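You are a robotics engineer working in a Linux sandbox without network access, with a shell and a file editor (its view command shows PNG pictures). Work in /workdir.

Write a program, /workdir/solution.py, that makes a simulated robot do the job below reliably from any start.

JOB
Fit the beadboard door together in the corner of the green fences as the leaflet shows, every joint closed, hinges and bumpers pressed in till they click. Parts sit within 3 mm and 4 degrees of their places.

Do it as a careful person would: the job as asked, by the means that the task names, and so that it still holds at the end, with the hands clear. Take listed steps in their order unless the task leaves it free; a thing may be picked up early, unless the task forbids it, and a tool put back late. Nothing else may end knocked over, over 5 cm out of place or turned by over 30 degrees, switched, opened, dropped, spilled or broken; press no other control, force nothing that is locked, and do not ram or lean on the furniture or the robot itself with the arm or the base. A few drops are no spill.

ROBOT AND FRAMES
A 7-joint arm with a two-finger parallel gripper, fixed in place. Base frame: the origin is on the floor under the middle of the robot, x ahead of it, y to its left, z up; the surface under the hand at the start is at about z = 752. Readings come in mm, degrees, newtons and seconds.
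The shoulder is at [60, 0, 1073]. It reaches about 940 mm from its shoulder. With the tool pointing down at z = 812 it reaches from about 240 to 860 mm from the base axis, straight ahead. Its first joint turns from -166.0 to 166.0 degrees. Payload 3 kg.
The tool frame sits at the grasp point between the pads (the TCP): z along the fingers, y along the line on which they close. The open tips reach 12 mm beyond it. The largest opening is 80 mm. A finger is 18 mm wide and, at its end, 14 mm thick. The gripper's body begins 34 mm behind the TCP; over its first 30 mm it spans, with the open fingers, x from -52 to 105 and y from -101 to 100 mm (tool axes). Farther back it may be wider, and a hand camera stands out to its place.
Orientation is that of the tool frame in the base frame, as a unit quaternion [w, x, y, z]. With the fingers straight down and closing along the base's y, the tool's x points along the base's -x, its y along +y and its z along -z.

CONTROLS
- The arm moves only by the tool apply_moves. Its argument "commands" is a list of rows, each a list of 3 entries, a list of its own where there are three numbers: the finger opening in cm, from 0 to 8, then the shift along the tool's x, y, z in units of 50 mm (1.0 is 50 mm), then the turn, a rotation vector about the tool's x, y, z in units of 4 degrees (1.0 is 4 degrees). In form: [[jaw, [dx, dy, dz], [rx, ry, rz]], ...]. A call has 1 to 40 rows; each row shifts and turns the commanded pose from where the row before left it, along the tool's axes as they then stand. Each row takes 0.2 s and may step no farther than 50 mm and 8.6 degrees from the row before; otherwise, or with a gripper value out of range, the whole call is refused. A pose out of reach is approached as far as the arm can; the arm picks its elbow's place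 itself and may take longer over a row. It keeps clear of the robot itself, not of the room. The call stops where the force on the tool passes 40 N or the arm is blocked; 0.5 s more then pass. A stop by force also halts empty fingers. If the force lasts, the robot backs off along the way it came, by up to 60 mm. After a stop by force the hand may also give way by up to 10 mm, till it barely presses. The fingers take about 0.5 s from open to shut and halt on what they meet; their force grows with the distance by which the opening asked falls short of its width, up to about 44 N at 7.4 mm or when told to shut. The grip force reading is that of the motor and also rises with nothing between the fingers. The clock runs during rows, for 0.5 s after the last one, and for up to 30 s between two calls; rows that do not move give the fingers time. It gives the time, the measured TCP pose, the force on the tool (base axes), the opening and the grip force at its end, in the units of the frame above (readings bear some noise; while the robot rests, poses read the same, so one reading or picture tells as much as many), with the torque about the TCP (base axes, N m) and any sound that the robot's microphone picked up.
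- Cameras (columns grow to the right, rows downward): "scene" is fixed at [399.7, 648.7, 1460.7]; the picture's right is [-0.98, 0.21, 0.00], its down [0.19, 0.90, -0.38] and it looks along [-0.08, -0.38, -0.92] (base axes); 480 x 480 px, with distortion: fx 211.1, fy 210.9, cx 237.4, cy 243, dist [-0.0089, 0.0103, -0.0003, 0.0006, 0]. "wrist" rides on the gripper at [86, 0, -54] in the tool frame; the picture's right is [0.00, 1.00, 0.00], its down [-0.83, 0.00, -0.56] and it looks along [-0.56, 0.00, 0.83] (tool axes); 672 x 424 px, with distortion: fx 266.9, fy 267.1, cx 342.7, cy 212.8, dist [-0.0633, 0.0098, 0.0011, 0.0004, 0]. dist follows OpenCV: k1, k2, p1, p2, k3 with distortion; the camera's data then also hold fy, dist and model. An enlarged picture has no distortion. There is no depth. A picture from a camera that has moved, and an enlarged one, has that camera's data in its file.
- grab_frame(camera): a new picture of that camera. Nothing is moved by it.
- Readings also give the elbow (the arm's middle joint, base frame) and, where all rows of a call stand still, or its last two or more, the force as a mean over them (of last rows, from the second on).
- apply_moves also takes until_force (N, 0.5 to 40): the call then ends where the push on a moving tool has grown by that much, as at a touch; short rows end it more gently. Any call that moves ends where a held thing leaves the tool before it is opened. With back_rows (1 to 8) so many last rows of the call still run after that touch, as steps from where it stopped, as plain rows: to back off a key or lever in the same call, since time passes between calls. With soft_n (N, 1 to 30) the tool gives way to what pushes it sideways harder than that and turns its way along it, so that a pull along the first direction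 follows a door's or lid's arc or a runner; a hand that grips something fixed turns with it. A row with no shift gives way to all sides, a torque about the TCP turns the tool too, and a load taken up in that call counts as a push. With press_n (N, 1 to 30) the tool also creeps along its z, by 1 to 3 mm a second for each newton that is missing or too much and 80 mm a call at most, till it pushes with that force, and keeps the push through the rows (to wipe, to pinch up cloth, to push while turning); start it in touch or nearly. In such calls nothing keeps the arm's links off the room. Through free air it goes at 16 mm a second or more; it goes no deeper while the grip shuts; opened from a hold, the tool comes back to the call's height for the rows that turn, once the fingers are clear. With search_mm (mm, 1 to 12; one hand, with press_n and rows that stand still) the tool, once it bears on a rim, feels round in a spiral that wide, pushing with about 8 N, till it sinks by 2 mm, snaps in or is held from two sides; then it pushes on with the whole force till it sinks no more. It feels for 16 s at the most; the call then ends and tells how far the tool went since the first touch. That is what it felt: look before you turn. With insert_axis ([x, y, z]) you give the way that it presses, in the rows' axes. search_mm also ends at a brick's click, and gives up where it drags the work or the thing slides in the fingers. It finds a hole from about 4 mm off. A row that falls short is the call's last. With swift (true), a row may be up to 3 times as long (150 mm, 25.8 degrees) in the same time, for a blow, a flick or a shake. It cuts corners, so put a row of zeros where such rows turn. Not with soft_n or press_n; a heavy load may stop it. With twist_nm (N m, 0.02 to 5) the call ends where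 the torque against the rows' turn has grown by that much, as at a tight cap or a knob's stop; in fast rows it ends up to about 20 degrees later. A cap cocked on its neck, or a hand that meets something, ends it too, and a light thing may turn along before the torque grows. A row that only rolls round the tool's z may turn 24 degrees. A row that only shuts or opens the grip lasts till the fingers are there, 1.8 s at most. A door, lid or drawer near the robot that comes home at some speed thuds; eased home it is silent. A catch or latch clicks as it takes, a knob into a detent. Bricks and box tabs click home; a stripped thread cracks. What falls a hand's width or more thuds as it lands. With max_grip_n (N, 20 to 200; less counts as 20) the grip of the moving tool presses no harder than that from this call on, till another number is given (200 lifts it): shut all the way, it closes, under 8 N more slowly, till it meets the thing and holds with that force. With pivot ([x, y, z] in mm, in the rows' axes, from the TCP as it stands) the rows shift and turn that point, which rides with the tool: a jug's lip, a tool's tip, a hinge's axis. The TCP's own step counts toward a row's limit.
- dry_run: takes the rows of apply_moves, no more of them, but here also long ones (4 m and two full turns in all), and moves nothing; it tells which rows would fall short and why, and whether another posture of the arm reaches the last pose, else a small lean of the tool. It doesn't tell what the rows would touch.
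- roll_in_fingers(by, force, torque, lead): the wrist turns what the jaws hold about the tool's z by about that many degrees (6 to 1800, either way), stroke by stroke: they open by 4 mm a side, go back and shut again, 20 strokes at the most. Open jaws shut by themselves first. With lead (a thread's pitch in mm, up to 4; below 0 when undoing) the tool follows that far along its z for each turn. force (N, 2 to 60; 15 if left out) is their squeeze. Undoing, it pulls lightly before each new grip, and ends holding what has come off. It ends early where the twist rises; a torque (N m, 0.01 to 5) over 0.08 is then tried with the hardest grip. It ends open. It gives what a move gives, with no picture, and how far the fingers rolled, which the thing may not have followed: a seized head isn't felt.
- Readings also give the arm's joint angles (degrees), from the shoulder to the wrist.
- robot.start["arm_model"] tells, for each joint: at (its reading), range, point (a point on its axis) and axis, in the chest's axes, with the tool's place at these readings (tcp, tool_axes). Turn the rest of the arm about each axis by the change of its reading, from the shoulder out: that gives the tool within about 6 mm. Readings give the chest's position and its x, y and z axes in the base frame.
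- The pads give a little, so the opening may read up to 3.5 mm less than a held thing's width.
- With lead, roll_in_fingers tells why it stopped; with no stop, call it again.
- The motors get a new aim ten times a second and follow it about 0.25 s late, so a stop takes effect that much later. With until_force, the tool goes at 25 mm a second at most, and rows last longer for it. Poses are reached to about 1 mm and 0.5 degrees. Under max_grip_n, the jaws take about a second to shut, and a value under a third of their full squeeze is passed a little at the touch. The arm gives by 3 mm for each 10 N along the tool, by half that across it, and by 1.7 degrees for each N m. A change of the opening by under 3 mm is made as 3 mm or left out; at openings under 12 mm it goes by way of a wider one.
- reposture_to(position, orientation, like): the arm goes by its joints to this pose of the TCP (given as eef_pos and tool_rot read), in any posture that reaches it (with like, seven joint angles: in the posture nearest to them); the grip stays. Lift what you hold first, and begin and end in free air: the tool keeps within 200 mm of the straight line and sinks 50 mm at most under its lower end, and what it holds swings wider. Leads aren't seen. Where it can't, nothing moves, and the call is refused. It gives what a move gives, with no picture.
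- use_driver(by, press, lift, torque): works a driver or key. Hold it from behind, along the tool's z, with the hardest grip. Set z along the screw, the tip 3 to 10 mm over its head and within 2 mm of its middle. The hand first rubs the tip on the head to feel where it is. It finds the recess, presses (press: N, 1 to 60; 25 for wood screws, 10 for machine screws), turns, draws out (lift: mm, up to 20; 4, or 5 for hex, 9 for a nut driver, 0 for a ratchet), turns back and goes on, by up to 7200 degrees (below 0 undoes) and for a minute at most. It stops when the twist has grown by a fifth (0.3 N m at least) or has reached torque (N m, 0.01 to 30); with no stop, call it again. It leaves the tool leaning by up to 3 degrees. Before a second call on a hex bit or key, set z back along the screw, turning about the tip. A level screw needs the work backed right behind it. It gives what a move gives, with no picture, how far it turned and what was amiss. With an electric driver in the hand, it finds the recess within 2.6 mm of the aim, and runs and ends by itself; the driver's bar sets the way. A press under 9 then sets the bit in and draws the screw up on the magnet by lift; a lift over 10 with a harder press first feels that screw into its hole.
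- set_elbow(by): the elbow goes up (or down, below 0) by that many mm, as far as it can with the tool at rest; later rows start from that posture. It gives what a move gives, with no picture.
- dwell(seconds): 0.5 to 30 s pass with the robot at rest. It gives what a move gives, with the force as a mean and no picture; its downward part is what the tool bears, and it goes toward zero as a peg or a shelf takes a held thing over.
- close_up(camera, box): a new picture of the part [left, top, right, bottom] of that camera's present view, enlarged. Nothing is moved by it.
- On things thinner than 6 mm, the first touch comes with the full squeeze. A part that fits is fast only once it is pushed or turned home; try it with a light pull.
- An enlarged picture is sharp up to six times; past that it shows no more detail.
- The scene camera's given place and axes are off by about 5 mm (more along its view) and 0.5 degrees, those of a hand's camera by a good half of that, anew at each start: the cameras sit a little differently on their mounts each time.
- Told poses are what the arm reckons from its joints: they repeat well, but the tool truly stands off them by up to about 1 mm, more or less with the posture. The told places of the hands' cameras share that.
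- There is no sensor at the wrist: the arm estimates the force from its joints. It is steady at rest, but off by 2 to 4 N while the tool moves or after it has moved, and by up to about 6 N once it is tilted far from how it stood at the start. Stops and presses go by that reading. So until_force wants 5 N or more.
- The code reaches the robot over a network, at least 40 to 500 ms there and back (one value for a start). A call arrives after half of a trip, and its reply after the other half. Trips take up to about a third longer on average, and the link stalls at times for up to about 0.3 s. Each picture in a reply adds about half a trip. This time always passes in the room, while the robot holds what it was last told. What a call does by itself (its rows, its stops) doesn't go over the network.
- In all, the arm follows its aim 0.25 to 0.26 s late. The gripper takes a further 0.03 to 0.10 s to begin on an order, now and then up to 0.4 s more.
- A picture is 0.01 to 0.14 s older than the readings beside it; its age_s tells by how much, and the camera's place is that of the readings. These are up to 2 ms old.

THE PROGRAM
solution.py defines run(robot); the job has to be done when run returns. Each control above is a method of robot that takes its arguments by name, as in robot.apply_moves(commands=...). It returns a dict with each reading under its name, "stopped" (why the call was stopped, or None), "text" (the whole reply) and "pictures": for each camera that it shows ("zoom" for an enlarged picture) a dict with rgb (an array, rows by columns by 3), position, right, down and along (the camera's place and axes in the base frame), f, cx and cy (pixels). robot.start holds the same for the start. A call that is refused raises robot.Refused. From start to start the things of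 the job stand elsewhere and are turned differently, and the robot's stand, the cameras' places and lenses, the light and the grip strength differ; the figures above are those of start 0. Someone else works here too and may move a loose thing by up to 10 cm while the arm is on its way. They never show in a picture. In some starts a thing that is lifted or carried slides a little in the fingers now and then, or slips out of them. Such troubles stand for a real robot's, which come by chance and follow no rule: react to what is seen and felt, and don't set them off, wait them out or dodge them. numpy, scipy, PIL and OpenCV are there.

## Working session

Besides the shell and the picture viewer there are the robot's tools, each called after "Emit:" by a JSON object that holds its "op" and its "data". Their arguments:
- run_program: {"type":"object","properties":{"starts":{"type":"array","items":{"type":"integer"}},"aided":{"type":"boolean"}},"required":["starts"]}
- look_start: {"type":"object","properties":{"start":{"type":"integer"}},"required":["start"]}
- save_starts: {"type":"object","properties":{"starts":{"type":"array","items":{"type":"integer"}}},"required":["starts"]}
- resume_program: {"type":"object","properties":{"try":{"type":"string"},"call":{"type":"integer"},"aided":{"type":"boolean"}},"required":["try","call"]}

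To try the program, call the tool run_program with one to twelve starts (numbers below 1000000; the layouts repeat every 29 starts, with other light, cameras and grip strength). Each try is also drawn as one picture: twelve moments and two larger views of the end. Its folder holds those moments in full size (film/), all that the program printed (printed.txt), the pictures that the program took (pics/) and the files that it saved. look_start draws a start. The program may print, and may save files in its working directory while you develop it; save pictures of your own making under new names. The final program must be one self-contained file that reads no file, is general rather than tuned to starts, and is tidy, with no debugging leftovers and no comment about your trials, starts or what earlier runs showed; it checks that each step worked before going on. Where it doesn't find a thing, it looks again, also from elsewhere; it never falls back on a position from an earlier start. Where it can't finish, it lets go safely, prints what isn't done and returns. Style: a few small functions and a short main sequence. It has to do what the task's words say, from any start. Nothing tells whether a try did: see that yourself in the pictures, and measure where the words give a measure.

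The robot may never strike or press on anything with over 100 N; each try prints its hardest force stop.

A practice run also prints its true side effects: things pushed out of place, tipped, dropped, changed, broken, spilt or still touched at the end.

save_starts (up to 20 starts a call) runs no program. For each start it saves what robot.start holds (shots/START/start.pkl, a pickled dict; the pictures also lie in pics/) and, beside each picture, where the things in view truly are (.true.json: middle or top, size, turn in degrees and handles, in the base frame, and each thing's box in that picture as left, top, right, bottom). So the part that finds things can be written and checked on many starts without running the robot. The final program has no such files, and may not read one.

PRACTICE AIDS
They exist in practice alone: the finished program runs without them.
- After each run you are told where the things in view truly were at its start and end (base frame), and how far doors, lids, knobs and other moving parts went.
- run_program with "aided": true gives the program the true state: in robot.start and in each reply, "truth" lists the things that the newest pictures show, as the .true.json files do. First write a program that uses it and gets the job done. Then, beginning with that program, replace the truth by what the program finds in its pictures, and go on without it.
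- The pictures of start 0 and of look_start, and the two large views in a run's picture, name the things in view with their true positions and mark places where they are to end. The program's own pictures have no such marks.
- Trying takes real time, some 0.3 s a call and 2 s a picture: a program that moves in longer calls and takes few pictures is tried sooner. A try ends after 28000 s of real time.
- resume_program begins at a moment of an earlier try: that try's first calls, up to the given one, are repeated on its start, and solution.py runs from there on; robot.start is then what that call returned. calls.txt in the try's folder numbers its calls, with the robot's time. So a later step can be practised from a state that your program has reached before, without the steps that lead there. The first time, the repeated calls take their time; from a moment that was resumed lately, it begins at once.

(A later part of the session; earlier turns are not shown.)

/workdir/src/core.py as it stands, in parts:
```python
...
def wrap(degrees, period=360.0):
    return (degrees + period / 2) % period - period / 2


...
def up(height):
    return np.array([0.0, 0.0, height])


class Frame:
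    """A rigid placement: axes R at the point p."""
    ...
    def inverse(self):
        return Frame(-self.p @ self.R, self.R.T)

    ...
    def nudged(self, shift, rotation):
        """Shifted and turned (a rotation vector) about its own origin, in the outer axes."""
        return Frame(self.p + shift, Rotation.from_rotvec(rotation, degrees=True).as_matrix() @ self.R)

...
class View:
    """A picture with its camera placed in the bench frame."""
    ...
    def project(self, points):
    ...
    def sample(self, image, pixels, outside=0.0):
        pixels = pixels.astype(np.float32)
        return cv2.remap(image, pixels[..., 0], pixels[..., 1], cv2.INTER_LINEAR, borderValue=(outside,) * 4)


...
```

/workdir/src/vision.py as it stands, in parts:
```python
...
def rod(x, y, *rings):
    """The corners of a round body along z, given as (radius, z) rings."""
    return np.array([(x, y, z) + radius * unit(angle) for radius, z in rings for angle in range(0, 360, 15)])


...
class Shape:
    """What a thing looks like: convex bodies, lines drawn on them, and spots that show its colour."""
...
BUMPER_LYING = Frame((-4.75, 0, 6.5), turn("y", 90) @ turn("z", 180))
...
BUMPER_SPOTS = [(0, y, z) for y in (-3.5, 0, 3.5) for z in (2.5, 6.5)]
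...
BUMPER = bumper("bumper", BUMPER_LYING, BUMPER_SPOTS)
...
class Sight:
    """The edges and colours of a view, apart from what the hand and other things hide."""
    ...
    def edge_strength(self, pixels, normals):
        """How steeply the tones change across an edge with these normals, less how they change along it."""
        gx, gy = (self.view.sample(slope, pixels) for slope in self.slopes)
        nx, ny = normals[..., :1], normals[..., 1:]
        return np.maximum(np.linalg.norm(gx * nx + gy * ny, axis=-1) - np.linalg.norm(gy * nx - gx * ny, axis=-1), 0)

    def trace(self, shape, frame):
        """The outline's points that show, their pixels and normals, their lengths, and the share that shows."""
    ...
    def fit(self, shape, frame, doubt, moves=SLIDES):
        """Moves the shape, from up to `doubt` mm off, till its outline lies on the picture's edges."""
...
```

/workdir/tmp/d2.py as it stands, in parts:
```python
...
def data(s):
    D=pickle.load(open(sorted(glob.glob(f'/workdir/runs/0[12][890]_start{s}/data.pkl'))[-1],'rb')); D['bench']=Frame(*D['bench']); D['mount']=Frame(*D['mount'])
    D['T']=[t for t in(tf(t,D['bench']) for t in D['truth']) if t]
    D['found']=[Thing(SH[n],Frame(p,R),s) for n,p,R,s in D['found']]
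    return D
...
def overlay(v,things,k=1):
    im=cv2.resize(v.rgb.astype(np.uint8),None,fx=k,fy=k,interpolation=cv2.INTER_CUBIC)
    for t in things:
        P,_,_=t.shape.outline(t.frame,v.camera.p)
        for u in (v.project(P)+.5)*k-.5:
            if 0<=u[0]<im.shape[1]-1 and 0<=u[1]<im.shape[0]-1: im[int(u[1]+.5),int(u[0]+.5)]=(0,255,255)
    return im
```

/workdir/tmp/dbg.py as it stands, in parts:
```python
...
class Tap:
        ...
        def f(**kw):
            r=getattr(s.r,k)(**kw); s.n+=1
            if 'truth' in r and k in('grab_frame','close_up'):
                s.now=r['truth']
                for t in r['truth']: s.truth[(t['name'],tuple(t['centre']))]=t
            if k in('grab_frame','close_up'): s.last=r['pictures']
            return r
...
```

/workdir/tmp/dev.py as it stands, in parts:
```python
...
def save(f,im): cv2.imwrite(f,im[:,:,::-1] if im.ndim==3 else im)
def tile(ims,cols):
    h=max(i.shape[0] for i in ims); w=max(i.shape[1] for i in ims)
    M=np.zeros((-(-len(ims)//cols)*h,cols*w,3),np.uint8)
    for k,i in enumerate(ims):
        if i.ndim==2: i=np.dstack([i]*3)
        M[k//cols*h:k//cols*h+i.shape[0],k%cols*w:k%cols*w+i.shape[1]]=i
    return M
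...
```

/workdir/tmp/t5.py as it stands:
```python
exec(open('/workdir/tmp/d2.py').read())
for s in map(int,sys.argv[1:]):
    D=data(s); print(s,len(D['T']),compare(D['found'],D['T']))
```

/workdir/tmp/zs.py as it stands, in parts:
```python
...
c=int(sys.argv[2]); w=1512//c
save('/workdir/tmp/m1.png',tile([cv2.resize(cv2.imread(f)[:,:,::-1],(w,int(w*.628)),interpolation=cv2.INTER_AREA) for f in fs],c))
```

Emit:
{"op": "run_program", "data": {"starts": [2,6,7,9,11,12,13,21,22,25,27,28], "aided": true}}

```text
start 2: the program ran to its end; ended at 113 s after 72 calls; force stops 0; side effects: none; picture: runs/019_start2/film.png
truly, at the start (base frame, mm): hinge stile middle [335.0, 459.0, 749.0], turned -48.0 degrees; closing stile middle [665.0, 127.0, 749.0], turned -48.0 degrees; door rail middle [192.0, 449.0, 749.0], turned -50.0 degrees; door rail middle [670.0, -7.0, 749.0], turned 139.0 degrees; beadboard slat middle [146.0, 531.0, 746.0], turned -43.0 degrees; beadboard slat middle [712.0, -78.0, 746.0], turned -44.0 degrees; beadboard slat middle [335.0, 672.0, 746.0], turned -43.0 degrees; beadboard slat middle [88.0, 635.0, 746.0], turned -50.0 degrees; press-in hinge middle [854.0, -124.0, 758.0], turned -45.0 degrees; press-in hinge middle [910.0, 15.0, 758.0], turned -154.0 degrees; door bumper middle [799.0, -157.0, 746.0], turned -171.0 degrees; door bumper middle [779.0, 323.0, 746.0], turned 177.0 degrees; bumper holder middle [741.0, -147.0, 748.0], turned 45.0 degrees
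truly, at the end (base frame, mm): hinge stile middle [335.0, 459.0, 749.0], turned -48.0 degrees; closing stile middle [665.0, 127.0, 749.0], turned -48.0 degrees; door rail middle [192.0, 449.0, 749.0], turned -50.0 degrees; door rail middle [670.0, -7.0, 749.0], turned 139.0 degrees; beadboard slat middle [146.0, 531.0, 746.0], turned -43.0 degrees; beadboard slat middle [712.0, -78.0, 746.0], turned -44.0 degrees; beadboard slat middle [335.0, 672.0, 746.0], turned -43.0 degrees; beadboard slat middle [88.0, 635.0, 746.0], turned -50.0 degrees; press-in hinge middle [854.0, -124.0, 758.0], turned -45.0 degrees; press-in hinge middle [910.0, 15.0, 758.0], turned -154.0 degrees; door bumper middle [779.0, 323.0, 746.0], turned 177.0 degrees; bumper holder middle [741.0, -147.0, 748.0], turned 45.0 degrees; carpenter pencil middle [1107.0, 241.0, 744.0], turned -30.0 degrees

start 6: the program ran to its end; ended at 93 s after 74 calls; force stops 0; side effects: none; picture: runs/019_start6/film.png
truly, at the start (base frame, mm): hinge stile middle [202.0, 595.0, 749.0], turned -38.0 degrees; closing stile middle [659.0, 350.0, 749.0], turned -43.0 degrees; door rail middle [440.0, 621.0, 749.0], turned -139.0 degrees; door rail middle [483.0, 156.0, 749.0], turned 127.0 degrees; beadboard slat middle [35.0, 610.0, 746.0], turned 141.0 degrees; beadboard slat middle [586.0, 61.0, 746.0], turned -65.0 degrees; beadboard slat middle [152.0, 825.0, 746.0], turned -79.0 degrees; beadboard slat middle [-58.0, 709.0, 746.0], turned 122.0 degrees; press-in hinge middle [745.0, -19.0, 758.0], turned -85.0 degrees; press-in hinge middle [818.0, 167.0, 758.0], turned 143.0 degrees; door bumper middle [730.0, 165.0, 746.0], turned -44.0 degrees; door bumper middle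 [738.0, 117.0, 746.0], turned -55.0 degrees
truly, at the end (base frame, mm): hinge stile middle [202.0, 595.0, 749.0], turned -38.0 degrees; closing stile middle [659.0, 350.0, 749.0], turned -43.0 degrees; door rail middle [440.0, 621.0, 749.0], turned -139.0 degrees; door rail middle [483.0, 156.0, 749.0], turned 127.0 degrees; beadboard slat middle [35.0, 610.0, 746.0], turned 141.0 degrees; beadboard slat middle [586.0, 61.0, 746.0], turned -65.0 degrees; beadboard slat middle [152.0, 825.0, 746.0], turned -79.0 degrees; beadboard slat middle [-58.0, 709.0, 746.0], turned 122.0 degrees; press-in hinge middle [745.0, -19.0, 758.0], turned -85.0 degrees; press-in hinge middle [818.0, 167.0, 758.0], turned 143.0 degrees; door bumper middle [730.0, 165.0, 746.0], turned -44.0 degrees; door bumper middle [738.0, 117.0, 746.0], turned -55.0 degrees; bumper holder middle [635.0, -41.0, 748.0], turned 45.0 degrees; carpenter pencil middle [1000.0, 348.0, 744.0], turned -30.0 degrees

start 7: the program ran to its end; ended at 80 s after 78 calls; force stops 0; side effects: none; picture: runs/019_start7/film.png
truly, at the start (base frame, mm): hinge stile middle [220.0, 564.0, 749.0], turned -48.0 degrees; closing stile middle [501.0, 178.0, 749.0], turned 135.0 degrees; door rail middle [82.0, 553.0, 749.0], turned -47.0 degrees; door rail middle [612.0, 143.0, 749.0], turned 141.0 degrees; beadboard slat middle [40.0, 617.0, 746.0], turned -45.0 degrees; beadboard slat middle [655.0, 70.0, 746.0], turned -39.0 degrees; beadboard slat middle [344.0, 786.0, 746.0], turned -20.0 degrees; beadboard slat middle [26.0, 744.0, 746.0], turned -33.0 degrees; press-in hinge middle [681.0, -113.0, 758.0], turned 118.0 degrees; press-in hinge middle [666.0, 401.0, 758.0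], turned 142.0 degrees; door bumper middle [796.0, 280.0, 746.0], turned -166.0 degrees
truly, at the end (base frame, mm): hinge stile middle [220.0, 564.0, 749.0], turned -48.0 degrees; closing stile middle [501.0, 178.0, 749.0], turned 135.0 degrees; door rail middle [82.0, 553.0, 749.0], turned -47.0 degrees; door rail middle [612.0, 143.0, 749.0], turned 141.0 degrees; beadboard slat middle [40.0, 617.0, 746.0], turned -45.0 degrees; beadboard slat middle [655.0, 70.0, 746.0], turned -39.0 degrees; beadboard slat middle [344.0, 786.0, 746.0], turned -20.0 degrees; beadboard slat middle [26.0, 744.0, 746.0], turned -33.0 degrees; press-in hinge middle [681.0, -113.0, 758.0], turned 118.0 degrees; press-in hinge middle [666.0, 401.0, 758.0], turned 142.0 degrees; door bumper middle [783.0, 80.0, 746.0], turned 153.0 degrees; door bumper middle [796.0, 280.0, 746.0], turned -166.0 degrees; bumper holder middle [635.0, -41.0, 748.0], turned 45.0 degrees; carpenter pencil middle [1001.0, 347.0, 744.0], turned -30.0 degrees

start 9: the program ran to its end; ended at 94 s after 79 calls; force stops 0; side effects: none; picture: runs/019_start9/film.png
truly, at the start (base frame, mm): hinge stile middle [320.0, 464.0, 749.0], turned -46.0 degrees; closing stile middle [681.0, 137.0, 749.0], turned 139.0 degrees; door rail middle [245.0, 497.0, 749.0], turned -43.0 degrees; door rail middle [702.0, 25.0, 749.0], turned 126.0 degrees; beadboard slat middle [162.0, 536.0, 746.0], turned -49.0 degrees; beadboard slat middle [759.0, -30.0, 746.0], turned -45.0 degrees; beadboard slat middle [567.0, 559.0, 746.0], turned -141.0 degrees; beadboard slat middle [211.0, 706.0, 746.0], turned -32.0 degrees; press-in hinge middle [863.0, -26.0, 758.0], turned 45.0 degrees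; press-in hinge middle [887.0, 195.0, 758.0], turned 35.0 degrees; door bumper middle [540.0, 42.0, 746.0], turned -62.0 degrees; door bumper middle [834.0, 141.0, 746.0], turned -70.0 degrees
truly, at the end (base frame, mm): hinge stile middle [320.0, 464.0, 749.0], turned -46.0 degrees; closing stile middle [681.0, 137.0, 749.0], turned 139.0 degrees; door rail middle [245.0, 497.0, 749.0], turned -43.0 degrees; door rail middle [702.0, 25.0, 749.0], turned 126.0 degrees; beadboard slat middle [162.0, 536.0, 746.0], turned -49.0 degrees; beadboard slat middle [759.0, -30.0, 746.0], turned -45.0 degrees; beadboard slat middle [567.0, 559.0, 746.0], turned -141.0 degrees; beadboard slat middle [211.0, 706.0, 746.0], turned -32.0 degrees; press-in hinge middle [863.0, -26.0, 758.0], turned 45.0 degrees; press-in hinge middle [887.0, 195.0, 758.0], turned 35.0 degrees; door bumper middle [834.0, 141.0, 746.0], turned -70.0 degrees; bumper holder middle [776.0, -111.0, 748.0], turned 45.0 degrees; carpenter pencil middle [1142.0, 277.0, 744.0], turned -30.0 degrees

start 11: the program ran to its end; ended at 91 s after 75 calls; force stops 0; side effects: none; picture: runs/019_start11/film.png
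truly, at the start (base frame, mm): hinge stile middle [536.0, 289.0, 749.0], turned -87.0 degrees; closing stile middle [799.0, -118.0, 749.0], turned 7.0 degrees; door rail middle [519.0, 372.0, 749.0], turned -90.0 degrees; door rail middle [505.0, -281.0, 749.0], turned 88.0 degrees; beadboard slat middle [556.0, 471.0, 746.0], turned 95.0 degrees; beadboard slat middle [524.0, -356.0, 746.0], turned -96.0 degrees; beadboard slat middle [812.0, 267.0, 746.0], turned 175.0 degrees; beadboard slat middle [429.0, 527.0, 746.0], turned 2.0 degrees; press-in hinge middle [459.0, -512.0, 758.0], turned -20.0 degrees; press-in hinge middle [631.0, -176.0, 758.0], turned -134.0 degrees; door bumper middle [748.0, -336.0, 746.0], turned -59.0 degrees; door bumper middle [678.0, -252.0, 746.0], turned 169.0 degrees
truly, at the end (base frame, mm): hinge stile middle [536.0, 289.0, 749.0], turned -87.0 degrees; closing stile middle [799.0, -118.0, 749.0], turned 7.0 degrees; door rail middle [519.0, 372.0, 749.0], turned -90.0 degrees; door rail middle [505.0, -281.0, 749.0], turned 88.0 degrees; beadboard slat middle [556.0, 471.0, 746.0], turned 95.0 degrees; beadboard slat middle [524.0, -356.0, 746.0], turned -96.0 degrees; beadboard slat middle [812.0, 267.0, 746.0], turned 175.0 degrees; beadboard slat middle [429.0, 527.0, 746.0], turned 2.0 degrees; press-in hinge middle [459.0, -512.0, 758.0], turned -20.0 degrees; press-in hinge middle [631.0, -176.0, 758.0], turned -134.0 degrees; door bumper middle [748.0, -336.0, 746.0], turned -59.0 degrees; door bumper middle [678.0, -252.0, 746.0], turned 169.0 degrees; bumper holder middle [470.0, -428.0, 748.0], turned 0.0 degrees; carpenter pencil middle [1003.0, -412.0, 744.0], turned -75.0 degrees

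start 12: the program ran to its end; ended at 83 s after 71 calls; force stops 0; side effects: none; picture: runs/019_start12/film.png
truly, at the start (base frame, mm): hinge stile middle [208.0, 529.0, 749.0], turned -48.0 degrees; closing stile middle [529.0, 208.0, 749.0], turned 138.0 degrees; door rail middle [108.0, 620.0, 749.0], turned -46.0 degrees; door rail middle [766.0, 361.0, 749.0], turned 33.0 degrees; beadboard slat middle [14.0, 632.0, 746.0], turned 129.0 degrees; beadboard slat middle [811.0, 75.0, 746.0], turned -158.0 degrees; beadboard slat middle [366.0, 687.0, 746.0], turned 44.0 degrees; beadboard slat middle [62.0, 794.0, 746.0], turned 132.0 degrees; press-in hinge middle [592.0, 38.0, 758.0], turned -79.0 degrees; press-in hinge middle [682.0, 223.0, 758.0], turned -126.0 degrees; door bumper middle [679.0, 81.0, 746.0], turned 59.0 degrees; door bumper middle [659.0, 122.0, 746.0], turned 165.0 degrees
truly, at the end (base frame, mm): hinge stile middle [208.0, 529.0, 749.0], turned -48.0 degrees; closing stile middle [529.0, 208.0, 749.0], turned 138.0 degrees; door rail middle [108.0, 620.0, 749.0], turned -46.0 degrees; door rail middle [766.0, 361.0, 749.0], turned 33.0 degrees; beadboard slat middle [14.0, 632.0, 746.0], turned 129.0 degrees; beadboard slat middle [811.0, 75.0, 746.0], turned -158.0 degrees; beadboard slat middle [366.0, 687.0, 746.0], turned 44.0 degrees; beadboard slat middle [62.0, 794.0, 746.0], turned 132.0 degrees; press-in hinge middle [592.0, 38.0, 758.0], turned -79.0 degrees; press-in hinge middle [682.0, 223.0, 758.0], turned -126.0 degrees; door bumper middle [679.0, 81.0, 746.0], turned 59.0 degrees; door bumper middle [659.0, 122.0, 746.0], turned 165.0 degrees; bumper holder middle [635.0, -41.0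, 748.0], turned 45.0 degrees; carpenter pencil middle [1001.0, 347.0, 744.0], turned -30.0 degrees

start 13: the program ran to its end; ended at 80 s after 74 calls; force stops 0; side effects: none; picture: runs/019_start13/film.png
truly, at the start (base frame, mm): hinge stile middle [288.0, 485.0, 749.0], turned -43.0 degrees; closing stile middle [599.0, 134.0, 749.0], turned 138.0 degrees; door rail middle [167.0, 480.0, 749.0], turned -40.0 degrees; door rail middle [633.0, 4.0, 749.0], turned 161.0 degrees; beadboard slat middle [101.0, 565.0, 746.0], turned -32.0 degrees; beadboard slat middle [736.0, 335.0, 746.0], turned -130.0 degrees; beadboard slat middle [187.0, 778.0, 746.0], turned -151.0 degrees; beadboard slat middle [-17.0, 615.0, 746.0], turned 117.0 degrees; press-in hinge middle [768.0, -150.0, 758.0], turned 112.0 degrees; press-in hinge middle [832.0, 51.0, 758.0], turned -132.0 degrees; door bumper middle [630.0, -135.0, 746.0], turned -51.0 degrees
truly, at the end (base frame, mm): hinge stile middle [288.0, 485.0, 749.0], turned -43.0 degrees; closing stile middle [599.0, 134.0, 749.0], turned 138.0 degrees; door rail middle [167.0, 480.0, 749.0], turned -40.0 degrees; door rail middle [633.0, 4.0, 749.0], turned 161.0 degrees; beadboard slat middle [101.0, 565.0, 746.0], turned -32.0 degrees; beadboard slat middle [736.0, 335.0, 746.0], turned -130.0 degrees; beadboard slat middle [-17.0, 615.0, 746.0], turned 117.0 degrees; press-in hinge middle [768.0, -150.0, 758.0], turned 112.0 degrees; press-in hinge middle [832.0, 51.0, 758.0], turned -132.0 degrees; door bumper middle [748.0, -29.0, 746.0], turned 105.0 degrees; door bumper middle [630.0, -135.0, 746.0], turned -51.0 degrees; bumper holder middle [706.0, -112.0, 748.0], turned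 45.0 degrees; carpenter pencil middle [1071.0, 277.0, 744.0], turned -30.0 degrees

start 21: the program ran to its end; ended at 81 s after 73 calls; force stops 0; side effects: none; picture: runs/019_start21/film.png
truly, at the start (base frame, mm): hinge stile middle [240.0, 574.0, 749.0], turned -38.0 degrees; closing stile middle [621.0, 396.0, 749.0], turned 43.0 degrees; door rail middle [76.0, 564.0, 749.0], turned -40.0 degrees; door rail middle [558.0, 148.0, 749.0], turned 105.0 degrees; beadboard slat middle [40.0, 640.0, 746.0], turned -45.0 degrees; beadboard slat middle [639.0, 48.0, 746.0], turned -45.0 degrees; beadboard slat middle [181.0, 784.0, 746.0], turned -80.0 degrees; beadboard slat middle [-31.0, 725.0, 746.0], turned 106.0 degrees; press-in hinge middle [749.0, 28.0, 758.0], turned 165.0 degrees; press-in hinge middle [808.0, 170.0, 758.0], turned -127.0 degrees; door bumper middle [378.0, 109.0, 746.0], turned -11.0 degrees; door bumper middle [771.0, 370.0, 746.0], turned -86.0 degrees; bumper holder middle [635.0, -41.0, 748.0], turned 45.0 degrees
truly, at the end (base frame, mm): hinge stile middle [240.0, 574.0, 749.0], turned -38.0 degrees; closing stile middle [621.0, 396.0, 749.0], turned 43.0 degrees; door rail middle [76.0, 564.0, 749.0], turned -40.0 degrees; door rail middle [558.0, 148.0, 749.0], turned 105.0 degrees; beadboard slat middle [40.0, 640.0, 746.0], turned -45.0 degrees; beadboard slat middle [639.0, 48.0, 746.0], turned -45.0 degrees; beadboard slat middle [181.0, 784.0, 746.0], turned -80.0 degrees; beadboard slat middle [-31.0, 725.0, 746.0], turned 106.0 degrees; press-in hinge middle [749.0, 28.0, 758.0], turned 165.0 degrees; press-in hinge middle [808.0, 170.0, 758.0], turned -127.0 degrees; door bumper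 middle [771.0, 370.0, 746.0], turned -86.0 degrees; bumper holder middle [635.0, -41.0, 748.0], turned 45.0 degrees; carpenter pencil middle [1001.0, 347.0, 744.0], turned -30.0 degrees

start 22: the program ran to its end; ended at 101 s after 71 calls; force stops 0; side effects: none; picture: runs/019_start22/film.png
truly, at the start (base frame, mm): hinge stile middle [554.0, 282.0, 749.0], turned -95.0 degrees; closing stile middle [503.0, -189.0, 749.0], turned 92.0 degrees; door rail middle [550.0, 371.0, 749.0], turned -92.0 degrees; door rail middle [522.0, -283.0, 749.0], turned 83.0 degrees; beadboard slat middle [506.0, 455.0, 746.0], turned -97.0 degrees; beadboard slat middle [465.0, -358.0, 746.0], turned -90.0 degrees; beadboard slat middle [508.0, 583.0, 746.0], turned -146.0 degrees; beadboard slat middle [810.0, 410.0, 746.0], turned 11.0 degrees; press-in hinge middle [568.0, -449.0, 758.0], turned -40.0 degrees; press-in hinge middle [721.0, -250.0, 758.0], turned 49.0 degrees
truly, at the end (base frame, mm): hinge stile middle [554.0, 282.0, 749.0], turned -95.0 degrees; closing stile middle [503.0, -189.0, 749.0], turned 92.0 degrees; door rail middle [550.0, 371.0, 749.0], turned -92.0 degrees; door rail middle [522.0, -283.0, 749.0], turned 83.0 degrees; beadboard slat middle [506.0, 455.0, 746.0], turned -97.0 degrees; beadboard slat middle [465.0, -358.0, 746.0], turned -90.0 degrees; beadboard slat middle [508.0, 583.0, 746.0], turned -146.0 degrees; beadboard slat middle [810.0, 410.0, 746.0], turned 11.0 degrees; press-in hinge middle [568.0, -449.0, 758.0], turned -40.0 degrees; press-in hinge middle [721.0, -250.0, 758.0], turned 49.0 degrees; door bumper middle [368.0, -255.0, 746.0], turned 163.0 degrees; bumper holder middle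 [420.0, -428.0, 748.0], turned 0.0 degrees; carpenter pencil middle [953.0, -412.0, 744.0], turned -75.0 degrees

start 25: the program ran to its end; ended at 121 s after 78 calls; force stops 0; side effects: none; picture: runs/019_start25/film.png
truly, at the start (base frame, mm): hinge stile middle [375.0, 615.0, 749.0], turned -53.0 degrees; closing stile middle [600.0, 186.0, 749.0], turned 136.0 degrees; door rail middle [215.0, 598.0, 749.0], turned -49.0 degrees; door rail middle [628.0, 97.0, 749.0], turned 138.0 degrees; beadboard slat middle [164.0, 687.0, 746.0], turned -30.0 degrees; beadboard slat middle [835.0, 249.0, 746.0], turned -112.0 degrees; beadboard slat middle [347.0, 822.0, 746.0], turned 35.0 degrees; beadboard slat middle [98.0, 786.0, 746.0], turned -32.0 degrees; press-in hinge middle [751.0, 89.0, 758.0], turned -15.0 degrees; press-in hinge middle [729.0, 365.0, 758.0], turned 105.0 degrees
truly, at the end (base frame, mm): hinge stile middle [375.0, 615.0, 749.0], turned -53.0 degrees; closing stile middle [600.0, 186.0, 749.0], turned 136.0 degrees; door rail middle [215.0, 598.0, 749.0], turned -49.0 degrees; door rail middle [628.0, 97.0, 749.0], turned 138.0 degrees; beadboard slat middle [164.0, 687.0, 746.0], turned -30.0 degrees; beadboard slat middle [835.0, 249.0, 746.0], turned -112.0 degrees; beadboard slat middle [347.0, 822.0, 746.0], turned 35.0 degrees; beadboard slat middle [98.0, 786.0, 746.0], turned -32.0 degrees; press-in hinge middle [751.0, 89.0, 758.0], turned -15.0 degrees; press-in hinge middle [729.0, 365.0, 758.0], turned 105.0 degrees; door bumper middle [820.0, -32.0, 746.0], turned -38.0 degrees; bumper holder middle [706.0, -41.0, 748.0], turned 45.0 degrees; carpenter pencil middle [1071.0, 348.0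, 744.0], turned -30.0 degrees

start 27: the program ran to its end; ended at 89 s after 70 calls; force stops 0; side effects: none; picture: runs/019_start27/film.png
truly, at the start (base frame, mm): hinge stile middle [251.0, 567.0, 749.0], turned -43.0 degrees; closing stile middle [617.0, 286.0, 749.0], turned 132.0 degrees; door rail middle [204.0, 646.0, 749.0], turned -52.0 degrees; door rail middle [629.0, 164.0, 749.0], turned 132.0 degrees; beadboard slat middle [86.0, 675.0, 746.0], turned -43.0 degrees; beadboard slat middle [696.0, 123.0, 746.0], turned -47.0 degrees; beadboard slat middle [448.0, 779.0, 746.0], turned 25.0 degrees; beadboard slat middle [35.0, 747.0, 746.0], turned -55.0 degrees; press-in hinge middle [848.0, 59.0, 758.0], turned -83.0 degrees; press-in hinge middle [801.0, 315.0, 758.0], turned -82.0 degrees; door bumper middle [888.0, 179.0, 746.0], turned 142.0 degrees; bumper holder middle [706.0, 30.0, 748.0], turned 45.0 degrees
truly, at the end (base frame, mm): hinge stile middle [251.0, 567.0, 749.0], turned -43.0 degrees; closing stile middle [617.0, 286.0, 749.0], turned 132.0 degrees; door rail middle [204.0, 646.0, 749.0], turned -52.0 degrees; door rail middle [629.0, 164.0, 749.0], turned 132.0 degrees; beadboard slat middle [86.0, 675.0, 746.0], turned -43.0 degrees; beadboard slat middle [696.0, 123.0, 746.0], turned -47.0 degrees; beadboard slat middle [448.0, 779.0, 746.0], turned 25.0 degrees; beadboard slat middle [35.0, 747.0, 746.0], turned -55.0 degrees; press-in hinge middle [848.0, 59.0, 758.0], turned -83.0 degrees; press-in hinge middle [801.0, 315.0, 758.0], turned -82.0 degrees; door bumper middle [888.0, 179.0, 746.0], turned 142.0 degrees; bumper holder middle [706.0, 30.0, 748.0], turned 45.0 degrees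; carpenter pencil middle [1071.0, 418.0, 744.0], turned -30.0 degrees

start 28: the program ran to its end; ended at 97 s after 76 calls; force stops 0; side effects: none; picture: runs/019_start28/film.png
truly, at the start (base frame, mm): hinge stile middle [256.0, 439.0, 749.0], turned -41.0 degrees; closing stile middle [603.0, 111.0, 749.0], turned 132.0 degrees; door rail middle [364.0, 727.0, 749.0], turned -128.0 degrees; door rail middle [635.0, 23.0, 749.0], turned 136.0 degrees; beadboard slat middle [122.0, 510.0, 746.0], turned 106.0 degrees; beadboard slat middle [789.0, 46.0, 746.0], turned -53.0 degrees; beadboard slat middle [292.0, 675.0, 746.0], turned 36.0 degrees; beadboard slat middle [63.0, 662.0, 746.0], turned -81.0 degrees; press-in hinge middle [818.0, 238.0, 758.0], turned -96.0 degrees; press-in hinge middle [660.0, 349.0, 758.0], turned -64.0 degrees; door bumper middle [590.0, 185.0, 746.0], turned -66.0 degrees; door bumper middle [730.0, -202.0, 746.0], turned 2.0 degrees
truly, at the end (base frame, mm): hinge stile middle [256.0, 439.0, 749.0], turned -41.0 degrees; closing stile middle [603.0, 111.0, 749.0], turned 132.0 degrees; door rail middle [364.0, 727.0, 749.0], turned -128.0 degrees; door rail middle [635.0, 23.0, 749.0], turned 136.0 degrees; beadboard slat middle [122.0, 510.0, 746.0], turned 106.0 degrees; beadboard slat middle [789.0, 46.0, 746.0], turned -53.0 degrees; beadboard slat middle [63.0, 662.0, 746.0], turned -81.0 degrees; press-in hinge middle [818.0, 238.0, 758.0], turned -96.0 degrees; press-in hinge middle [660.0, 349.0, 758.0], turned -64.0 degrees; door bumper middle [590.0, 185.0, 746.0], turned -66.0 degrees; door bumper middle [730.0, -202.0, 746.0], turned 2.0 degrees; bumper holder middle [706.0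, -111.0, 748.0], turned 45.0 degrees; carpenter pencil middle [1071.0, 277.0, 744.0], turned -30.0 degrees
```

```bash
cd /workdir; python3 tmp/t5.py 2 6 7 9 11 12 13 21 22 25 27 28; grep -h -A3 -E "STOP|Traceback" runs/019*/log.txt | head -20; grep -h match runs/019*/log.txt | tr '\n' ' '; python3 - <<'E'
exec(open('/workdir/tmp/d2.py').read())
for s in (1,11,22):
    D=data(s); print([(t['name'],D['bench'].inverse()(t['centre']).round(),t['size'],round(wrap(t['yaw']-D['bench'].yaw))) for t in D['truth'] if 'pencil' in t['name']])
E
```

```text
2 14 bumper 0.75(2.3,-0); tent(4,0); bumper 0.78(2.7,-0)
6 14 bumper 0.84(3.1,1); tent(5,0)
7 14 tent(3,-0); bumper 0.77(2.1,1); FALSE holder 0.58 [ -46. -135.]
9 14 bumper 0.75(2.4,0); tent(7,0)
11 14 bumper 0.75(2.4,0); tent(3,-0); FALSE holder 0.54 [ -43. -112.]
12 14 rail 0.98(3.5,-0); slat 0.96(3.4,-0); slat 0.98(3.5,0); bumper 0.79(1.2,1); bumper 0.82(3.8,-1); tent(4,0)
13 14 tent(4,0); bumper 0.75(1.3,0); FALSE holder 0.50 [-43. -73.]
21 14 bumper 0.83(3.2,0); tent(8,0)
22 14 tent(5,0); bumper 0.74(2.5,-1)
25 14 tent(4,-1); bumper 0.75(1.9,-0)
27 14 tent(5,0); bumper 0.75(1.9,-0)
28 14 MISS bumper [ 333. -115.]; tent(5,-0); FALSE bumper 0.55 [313.  31.]; FALSE holder 0.50 [ 349. -169.]
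match [0.9, 0.92] match [0.91, 0.87] match [0.85, 0.77] match [0.9, 0.47] match [0.83, 0.43] match [0.92, 0.92] match [0.91, 0.93] match [0.89, 0.47] match [0.89, 0.85] match [0.95, 0.94] match [0.87, 0.8] match [0.86, 0.51] [('carpenter pencil', array([610., 288.,   4.]), [180.0, 14.0, 8.0], 15)]
[('carpenter pencil', array([612., 289.,   4.]), [180.0, 14.0, 8.0], 15)]
[('carpenter pencil', array([612., 288.,   4.]), [180.0, 14.0, 8.0], 15)]
```

```bash
cd /workdir; rm -f tmp/m1.png; cat > tmp/t6.py <<'E'
exec(open('/workdir/tmp/d2.py').read())
ims=[]
for s in (1,28,2,22):
    D=data(s)
    for p in D['pics']:
        if p['focus'] and p['focus'][0]=='bumper':
            v=View(p['pic'],D['bench'],D['mount']); f=Frame(*p['focus'][1:3])
            near=[t for t in D['found'] if np.linalg.norm(t.frame.p-f.p)<10]
            im=overlay(v,near); c=v.project(f.p).astype(int); im=np.pad(im,((120,120),(120,120),(0,0)))[c[1]:c[1]+240,c[0]:c[0]+240].copy()
            cv2.putText(im,'%d %.2f %s'%(s,p['focus'][3],[round(float(t.score),2) for t in near]),(2,14),0,.5,(255,255,0)); ims.append(im)
D=data(28)
for p in D['pics']:
    if not p['focus']:
        v=View(p['pic'],D['bench'],D['mount'])
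        if abs(v.camera.p[0]-420)<30:
            c=v.project([333,-115,5]).astype(int); ims.append(cv2.resize(v.rgb.astype(np.uint8)[c[1]-30:c[1]+30,c[0]-30:c[0]+30],(240,240),interpolation=cv2.INTER_CUBIC))
save('/workdir/tmp/m1.png',tile(ims,6))
E
python3 tmp/t6.py
```

```text
(no output)
```

View /workdir/tmp/m1.png

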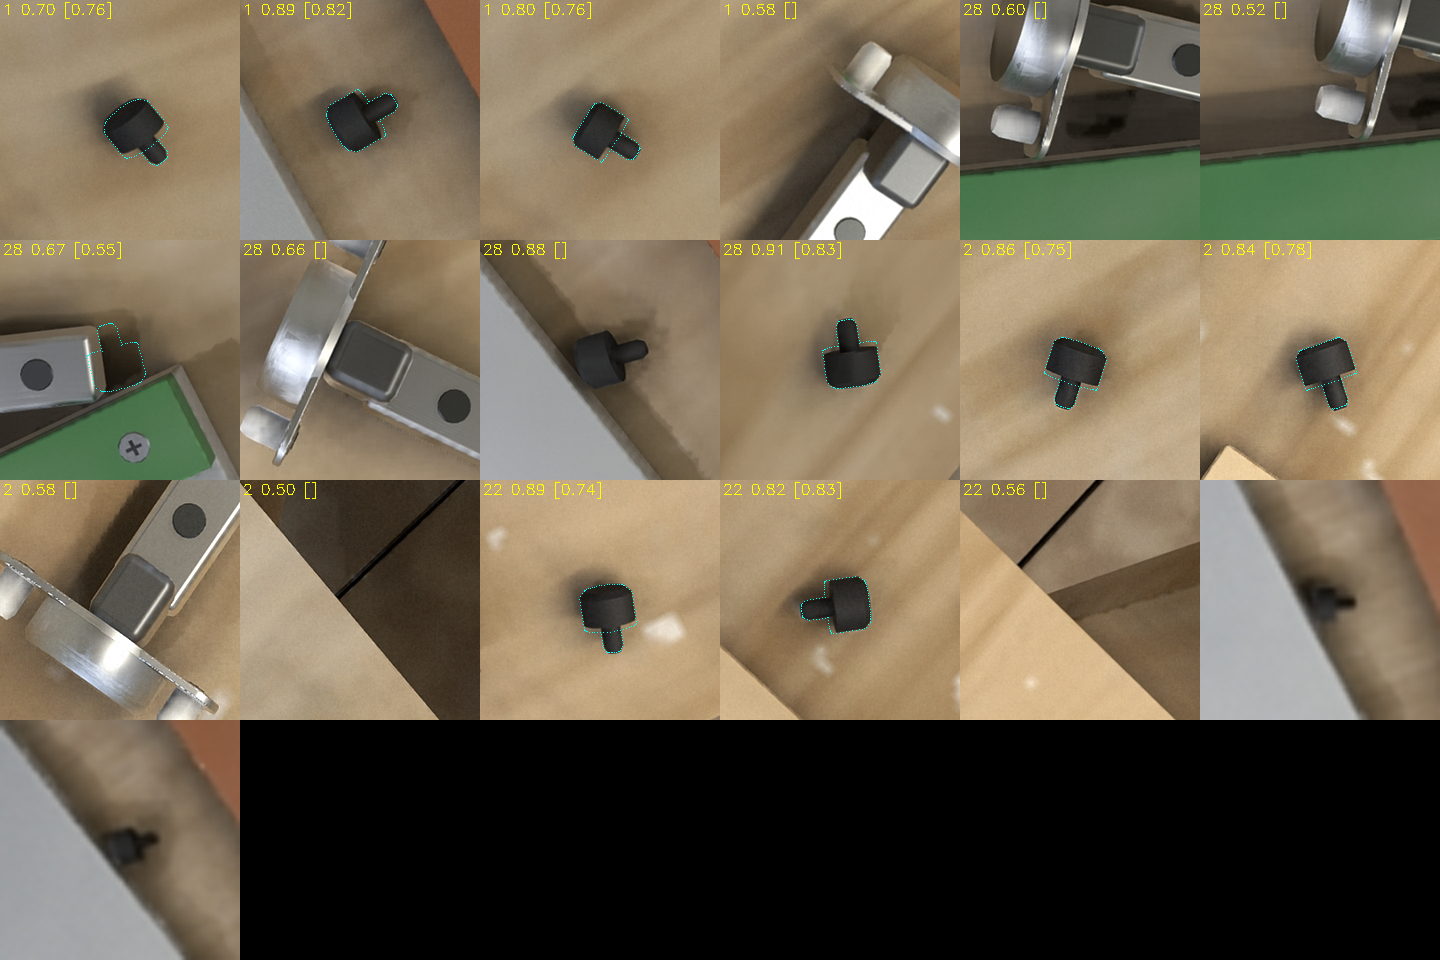

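```bash
cd /workdir; export OMP_NUM_THREADS=1; cat > tmp/t7.py <<'E'
exec(open('/workdir/tmp/d2.py').read())
C=[]
for s in (1,14,2,6,7,9,11,12,13,21,22,25,27,28):
    D=data(s); o=[]
    for p in D['pics']:
        if p['focus'] and p['focus'][0]=='bumper':
            v=View(p['pic'],D['bench'],D['mount']); f=Frame(*p['focus'][1:3])
            true=any(t.shape is BUMPER and np.linalg.norm(t.frame.p-f.p)<12 for t in D['T'])
            if not true: continue
            S=Sight(v,D['white'],[]); t=max([S.fit(BUMPER,f.nudged(0,up(y)),3) for y in range(0,360,30)],key=lambda t:t.score)
            x=v.sample(S.tones,v.project(t.frame(BUMPER.spots))[None])[0].mean(0)
            o.append('%.2f g%.2f rb%.2f'%(t.score,x[0],x[2]/1.5)); C.append((S,t.frame))
    print(s,D['white'].round(),o[:3])
def mk(x):
    b=[rod(0,0,(x[0],x[1]),(6.5,x[2]),(6.5,x[3]),(x[4],9.5)),rod(0,0,(x[5],x[6]),(x[7],x[6]+1.2),(x[7],x[1]))]
    return Shape('b',[BUMPER_LYING(k) for k in b],[],'black',BUMPER_LYING(BUMPER_SPOTS),.8)
def val(x):
    sh=mk(x); r=[]
    for S,f in C[::3]:
        t=S.fit(sh,f,1); P,px,n,w,_=S.trace(sh,t.frame); r.append(np.average(np.sqrt(S.edge_strength(px[None],n[None])[0]),weights=w))
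    return np.mean(r)
x=np.array([5.8,.5,1.3,8,5.2,1.7,-6.5,2.5]); b=val(x); print(b,val([6.45,0,.1,8,5.2,1.7,-6.5,2.5]))
for it in range(3):
    for k in range(8):
        for d in(.3,-.3):
            y=x.copy(); y[k]+=d*(.5 if k==7 else 1); v=val(y)
            if v>b: x,b=y,v; break
    print(x.round(2),b)
E
python3 tmp/t7.py
```

```text
1 [153. 156. 157.] ['0.74 g-1.14 rb0.02', '0.82 g-1.11 rb0.03', '0.76 g-1.08 rb0.05']
14 [175. 167. 163.] ['0.78 g-1.13 rb0.02', '0.79 g-0.96 rb0.02', '0.78 g-1.07 rb0.03']
2 [157. 158. 158.] ['0.75 g-0.99 rb0.03', '0.78 g-0.88 rb0.05']
6 [137. 139. 142.] ['0.76 g-1.19 rb0.01', '0.83 g-1.08 rb0.02', '0.82 g-1.06 rb0.02']
7 [162. 159. 148.] ['0.83 g-1.05 rb0.04', '0.83 g-0.96 rb0.03', '0.77 g-1.05 rb0.04']
9 [145. 153. 153.] ['0.75 g-1.08 rb0.02', '0.83 g-1.15 rb0.03']
11 [153. 148. 137.] ['0.75 g-1.00 rb0.01', '0.76 g-0.95 rb0.02', '0.82 g-1.19 rb0.09']
12 [161. 161. 156.] ['0.82 g-1.15 rb0.05', '0.75 g-0.99 rb0.05', '0.79 g-1.01 rb0.05']
13 [117. 117. 110.] ['0.83 g-1.28 rb0.08', '0.75 g-1.16 rb0.07']
21 [176. 175. 167.] ['0.82 g-1.03 rb0.01', '0.83 g-1.28 rb0.13']
22 [149. 149. 146.] ['0.74 g-0.94 rb0.04', '0.83 g-0.98 rb0.07']
25 [174. 173. 170.] ['0.84 g-1.02 rb0.04', '0.75 g-0.89 rb0.04']
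27 [147. 152. 152.] ['0.83 g-1.04 rb0.03', '0.75 g-1.16 rb0.02']
28 [164. 166. 167.] ['0.49 g-1.22 rb0.03', '0.83 g-1.20 rb0.05']
0.45590315079629545 0.41326826014010654
[ 5.5   0.8   1.3   8.    4.9   1.7  -6.8   2.35] 0.5070325158971805
[ 5.5   1.1   1.3   8.    4.9   1.4  -6.8   2.35] 0.5091246749656686
[ 5.5   1.1   1.3   8.    5.2   1.4  -6.8   2.35] 0.5094706125788403
```

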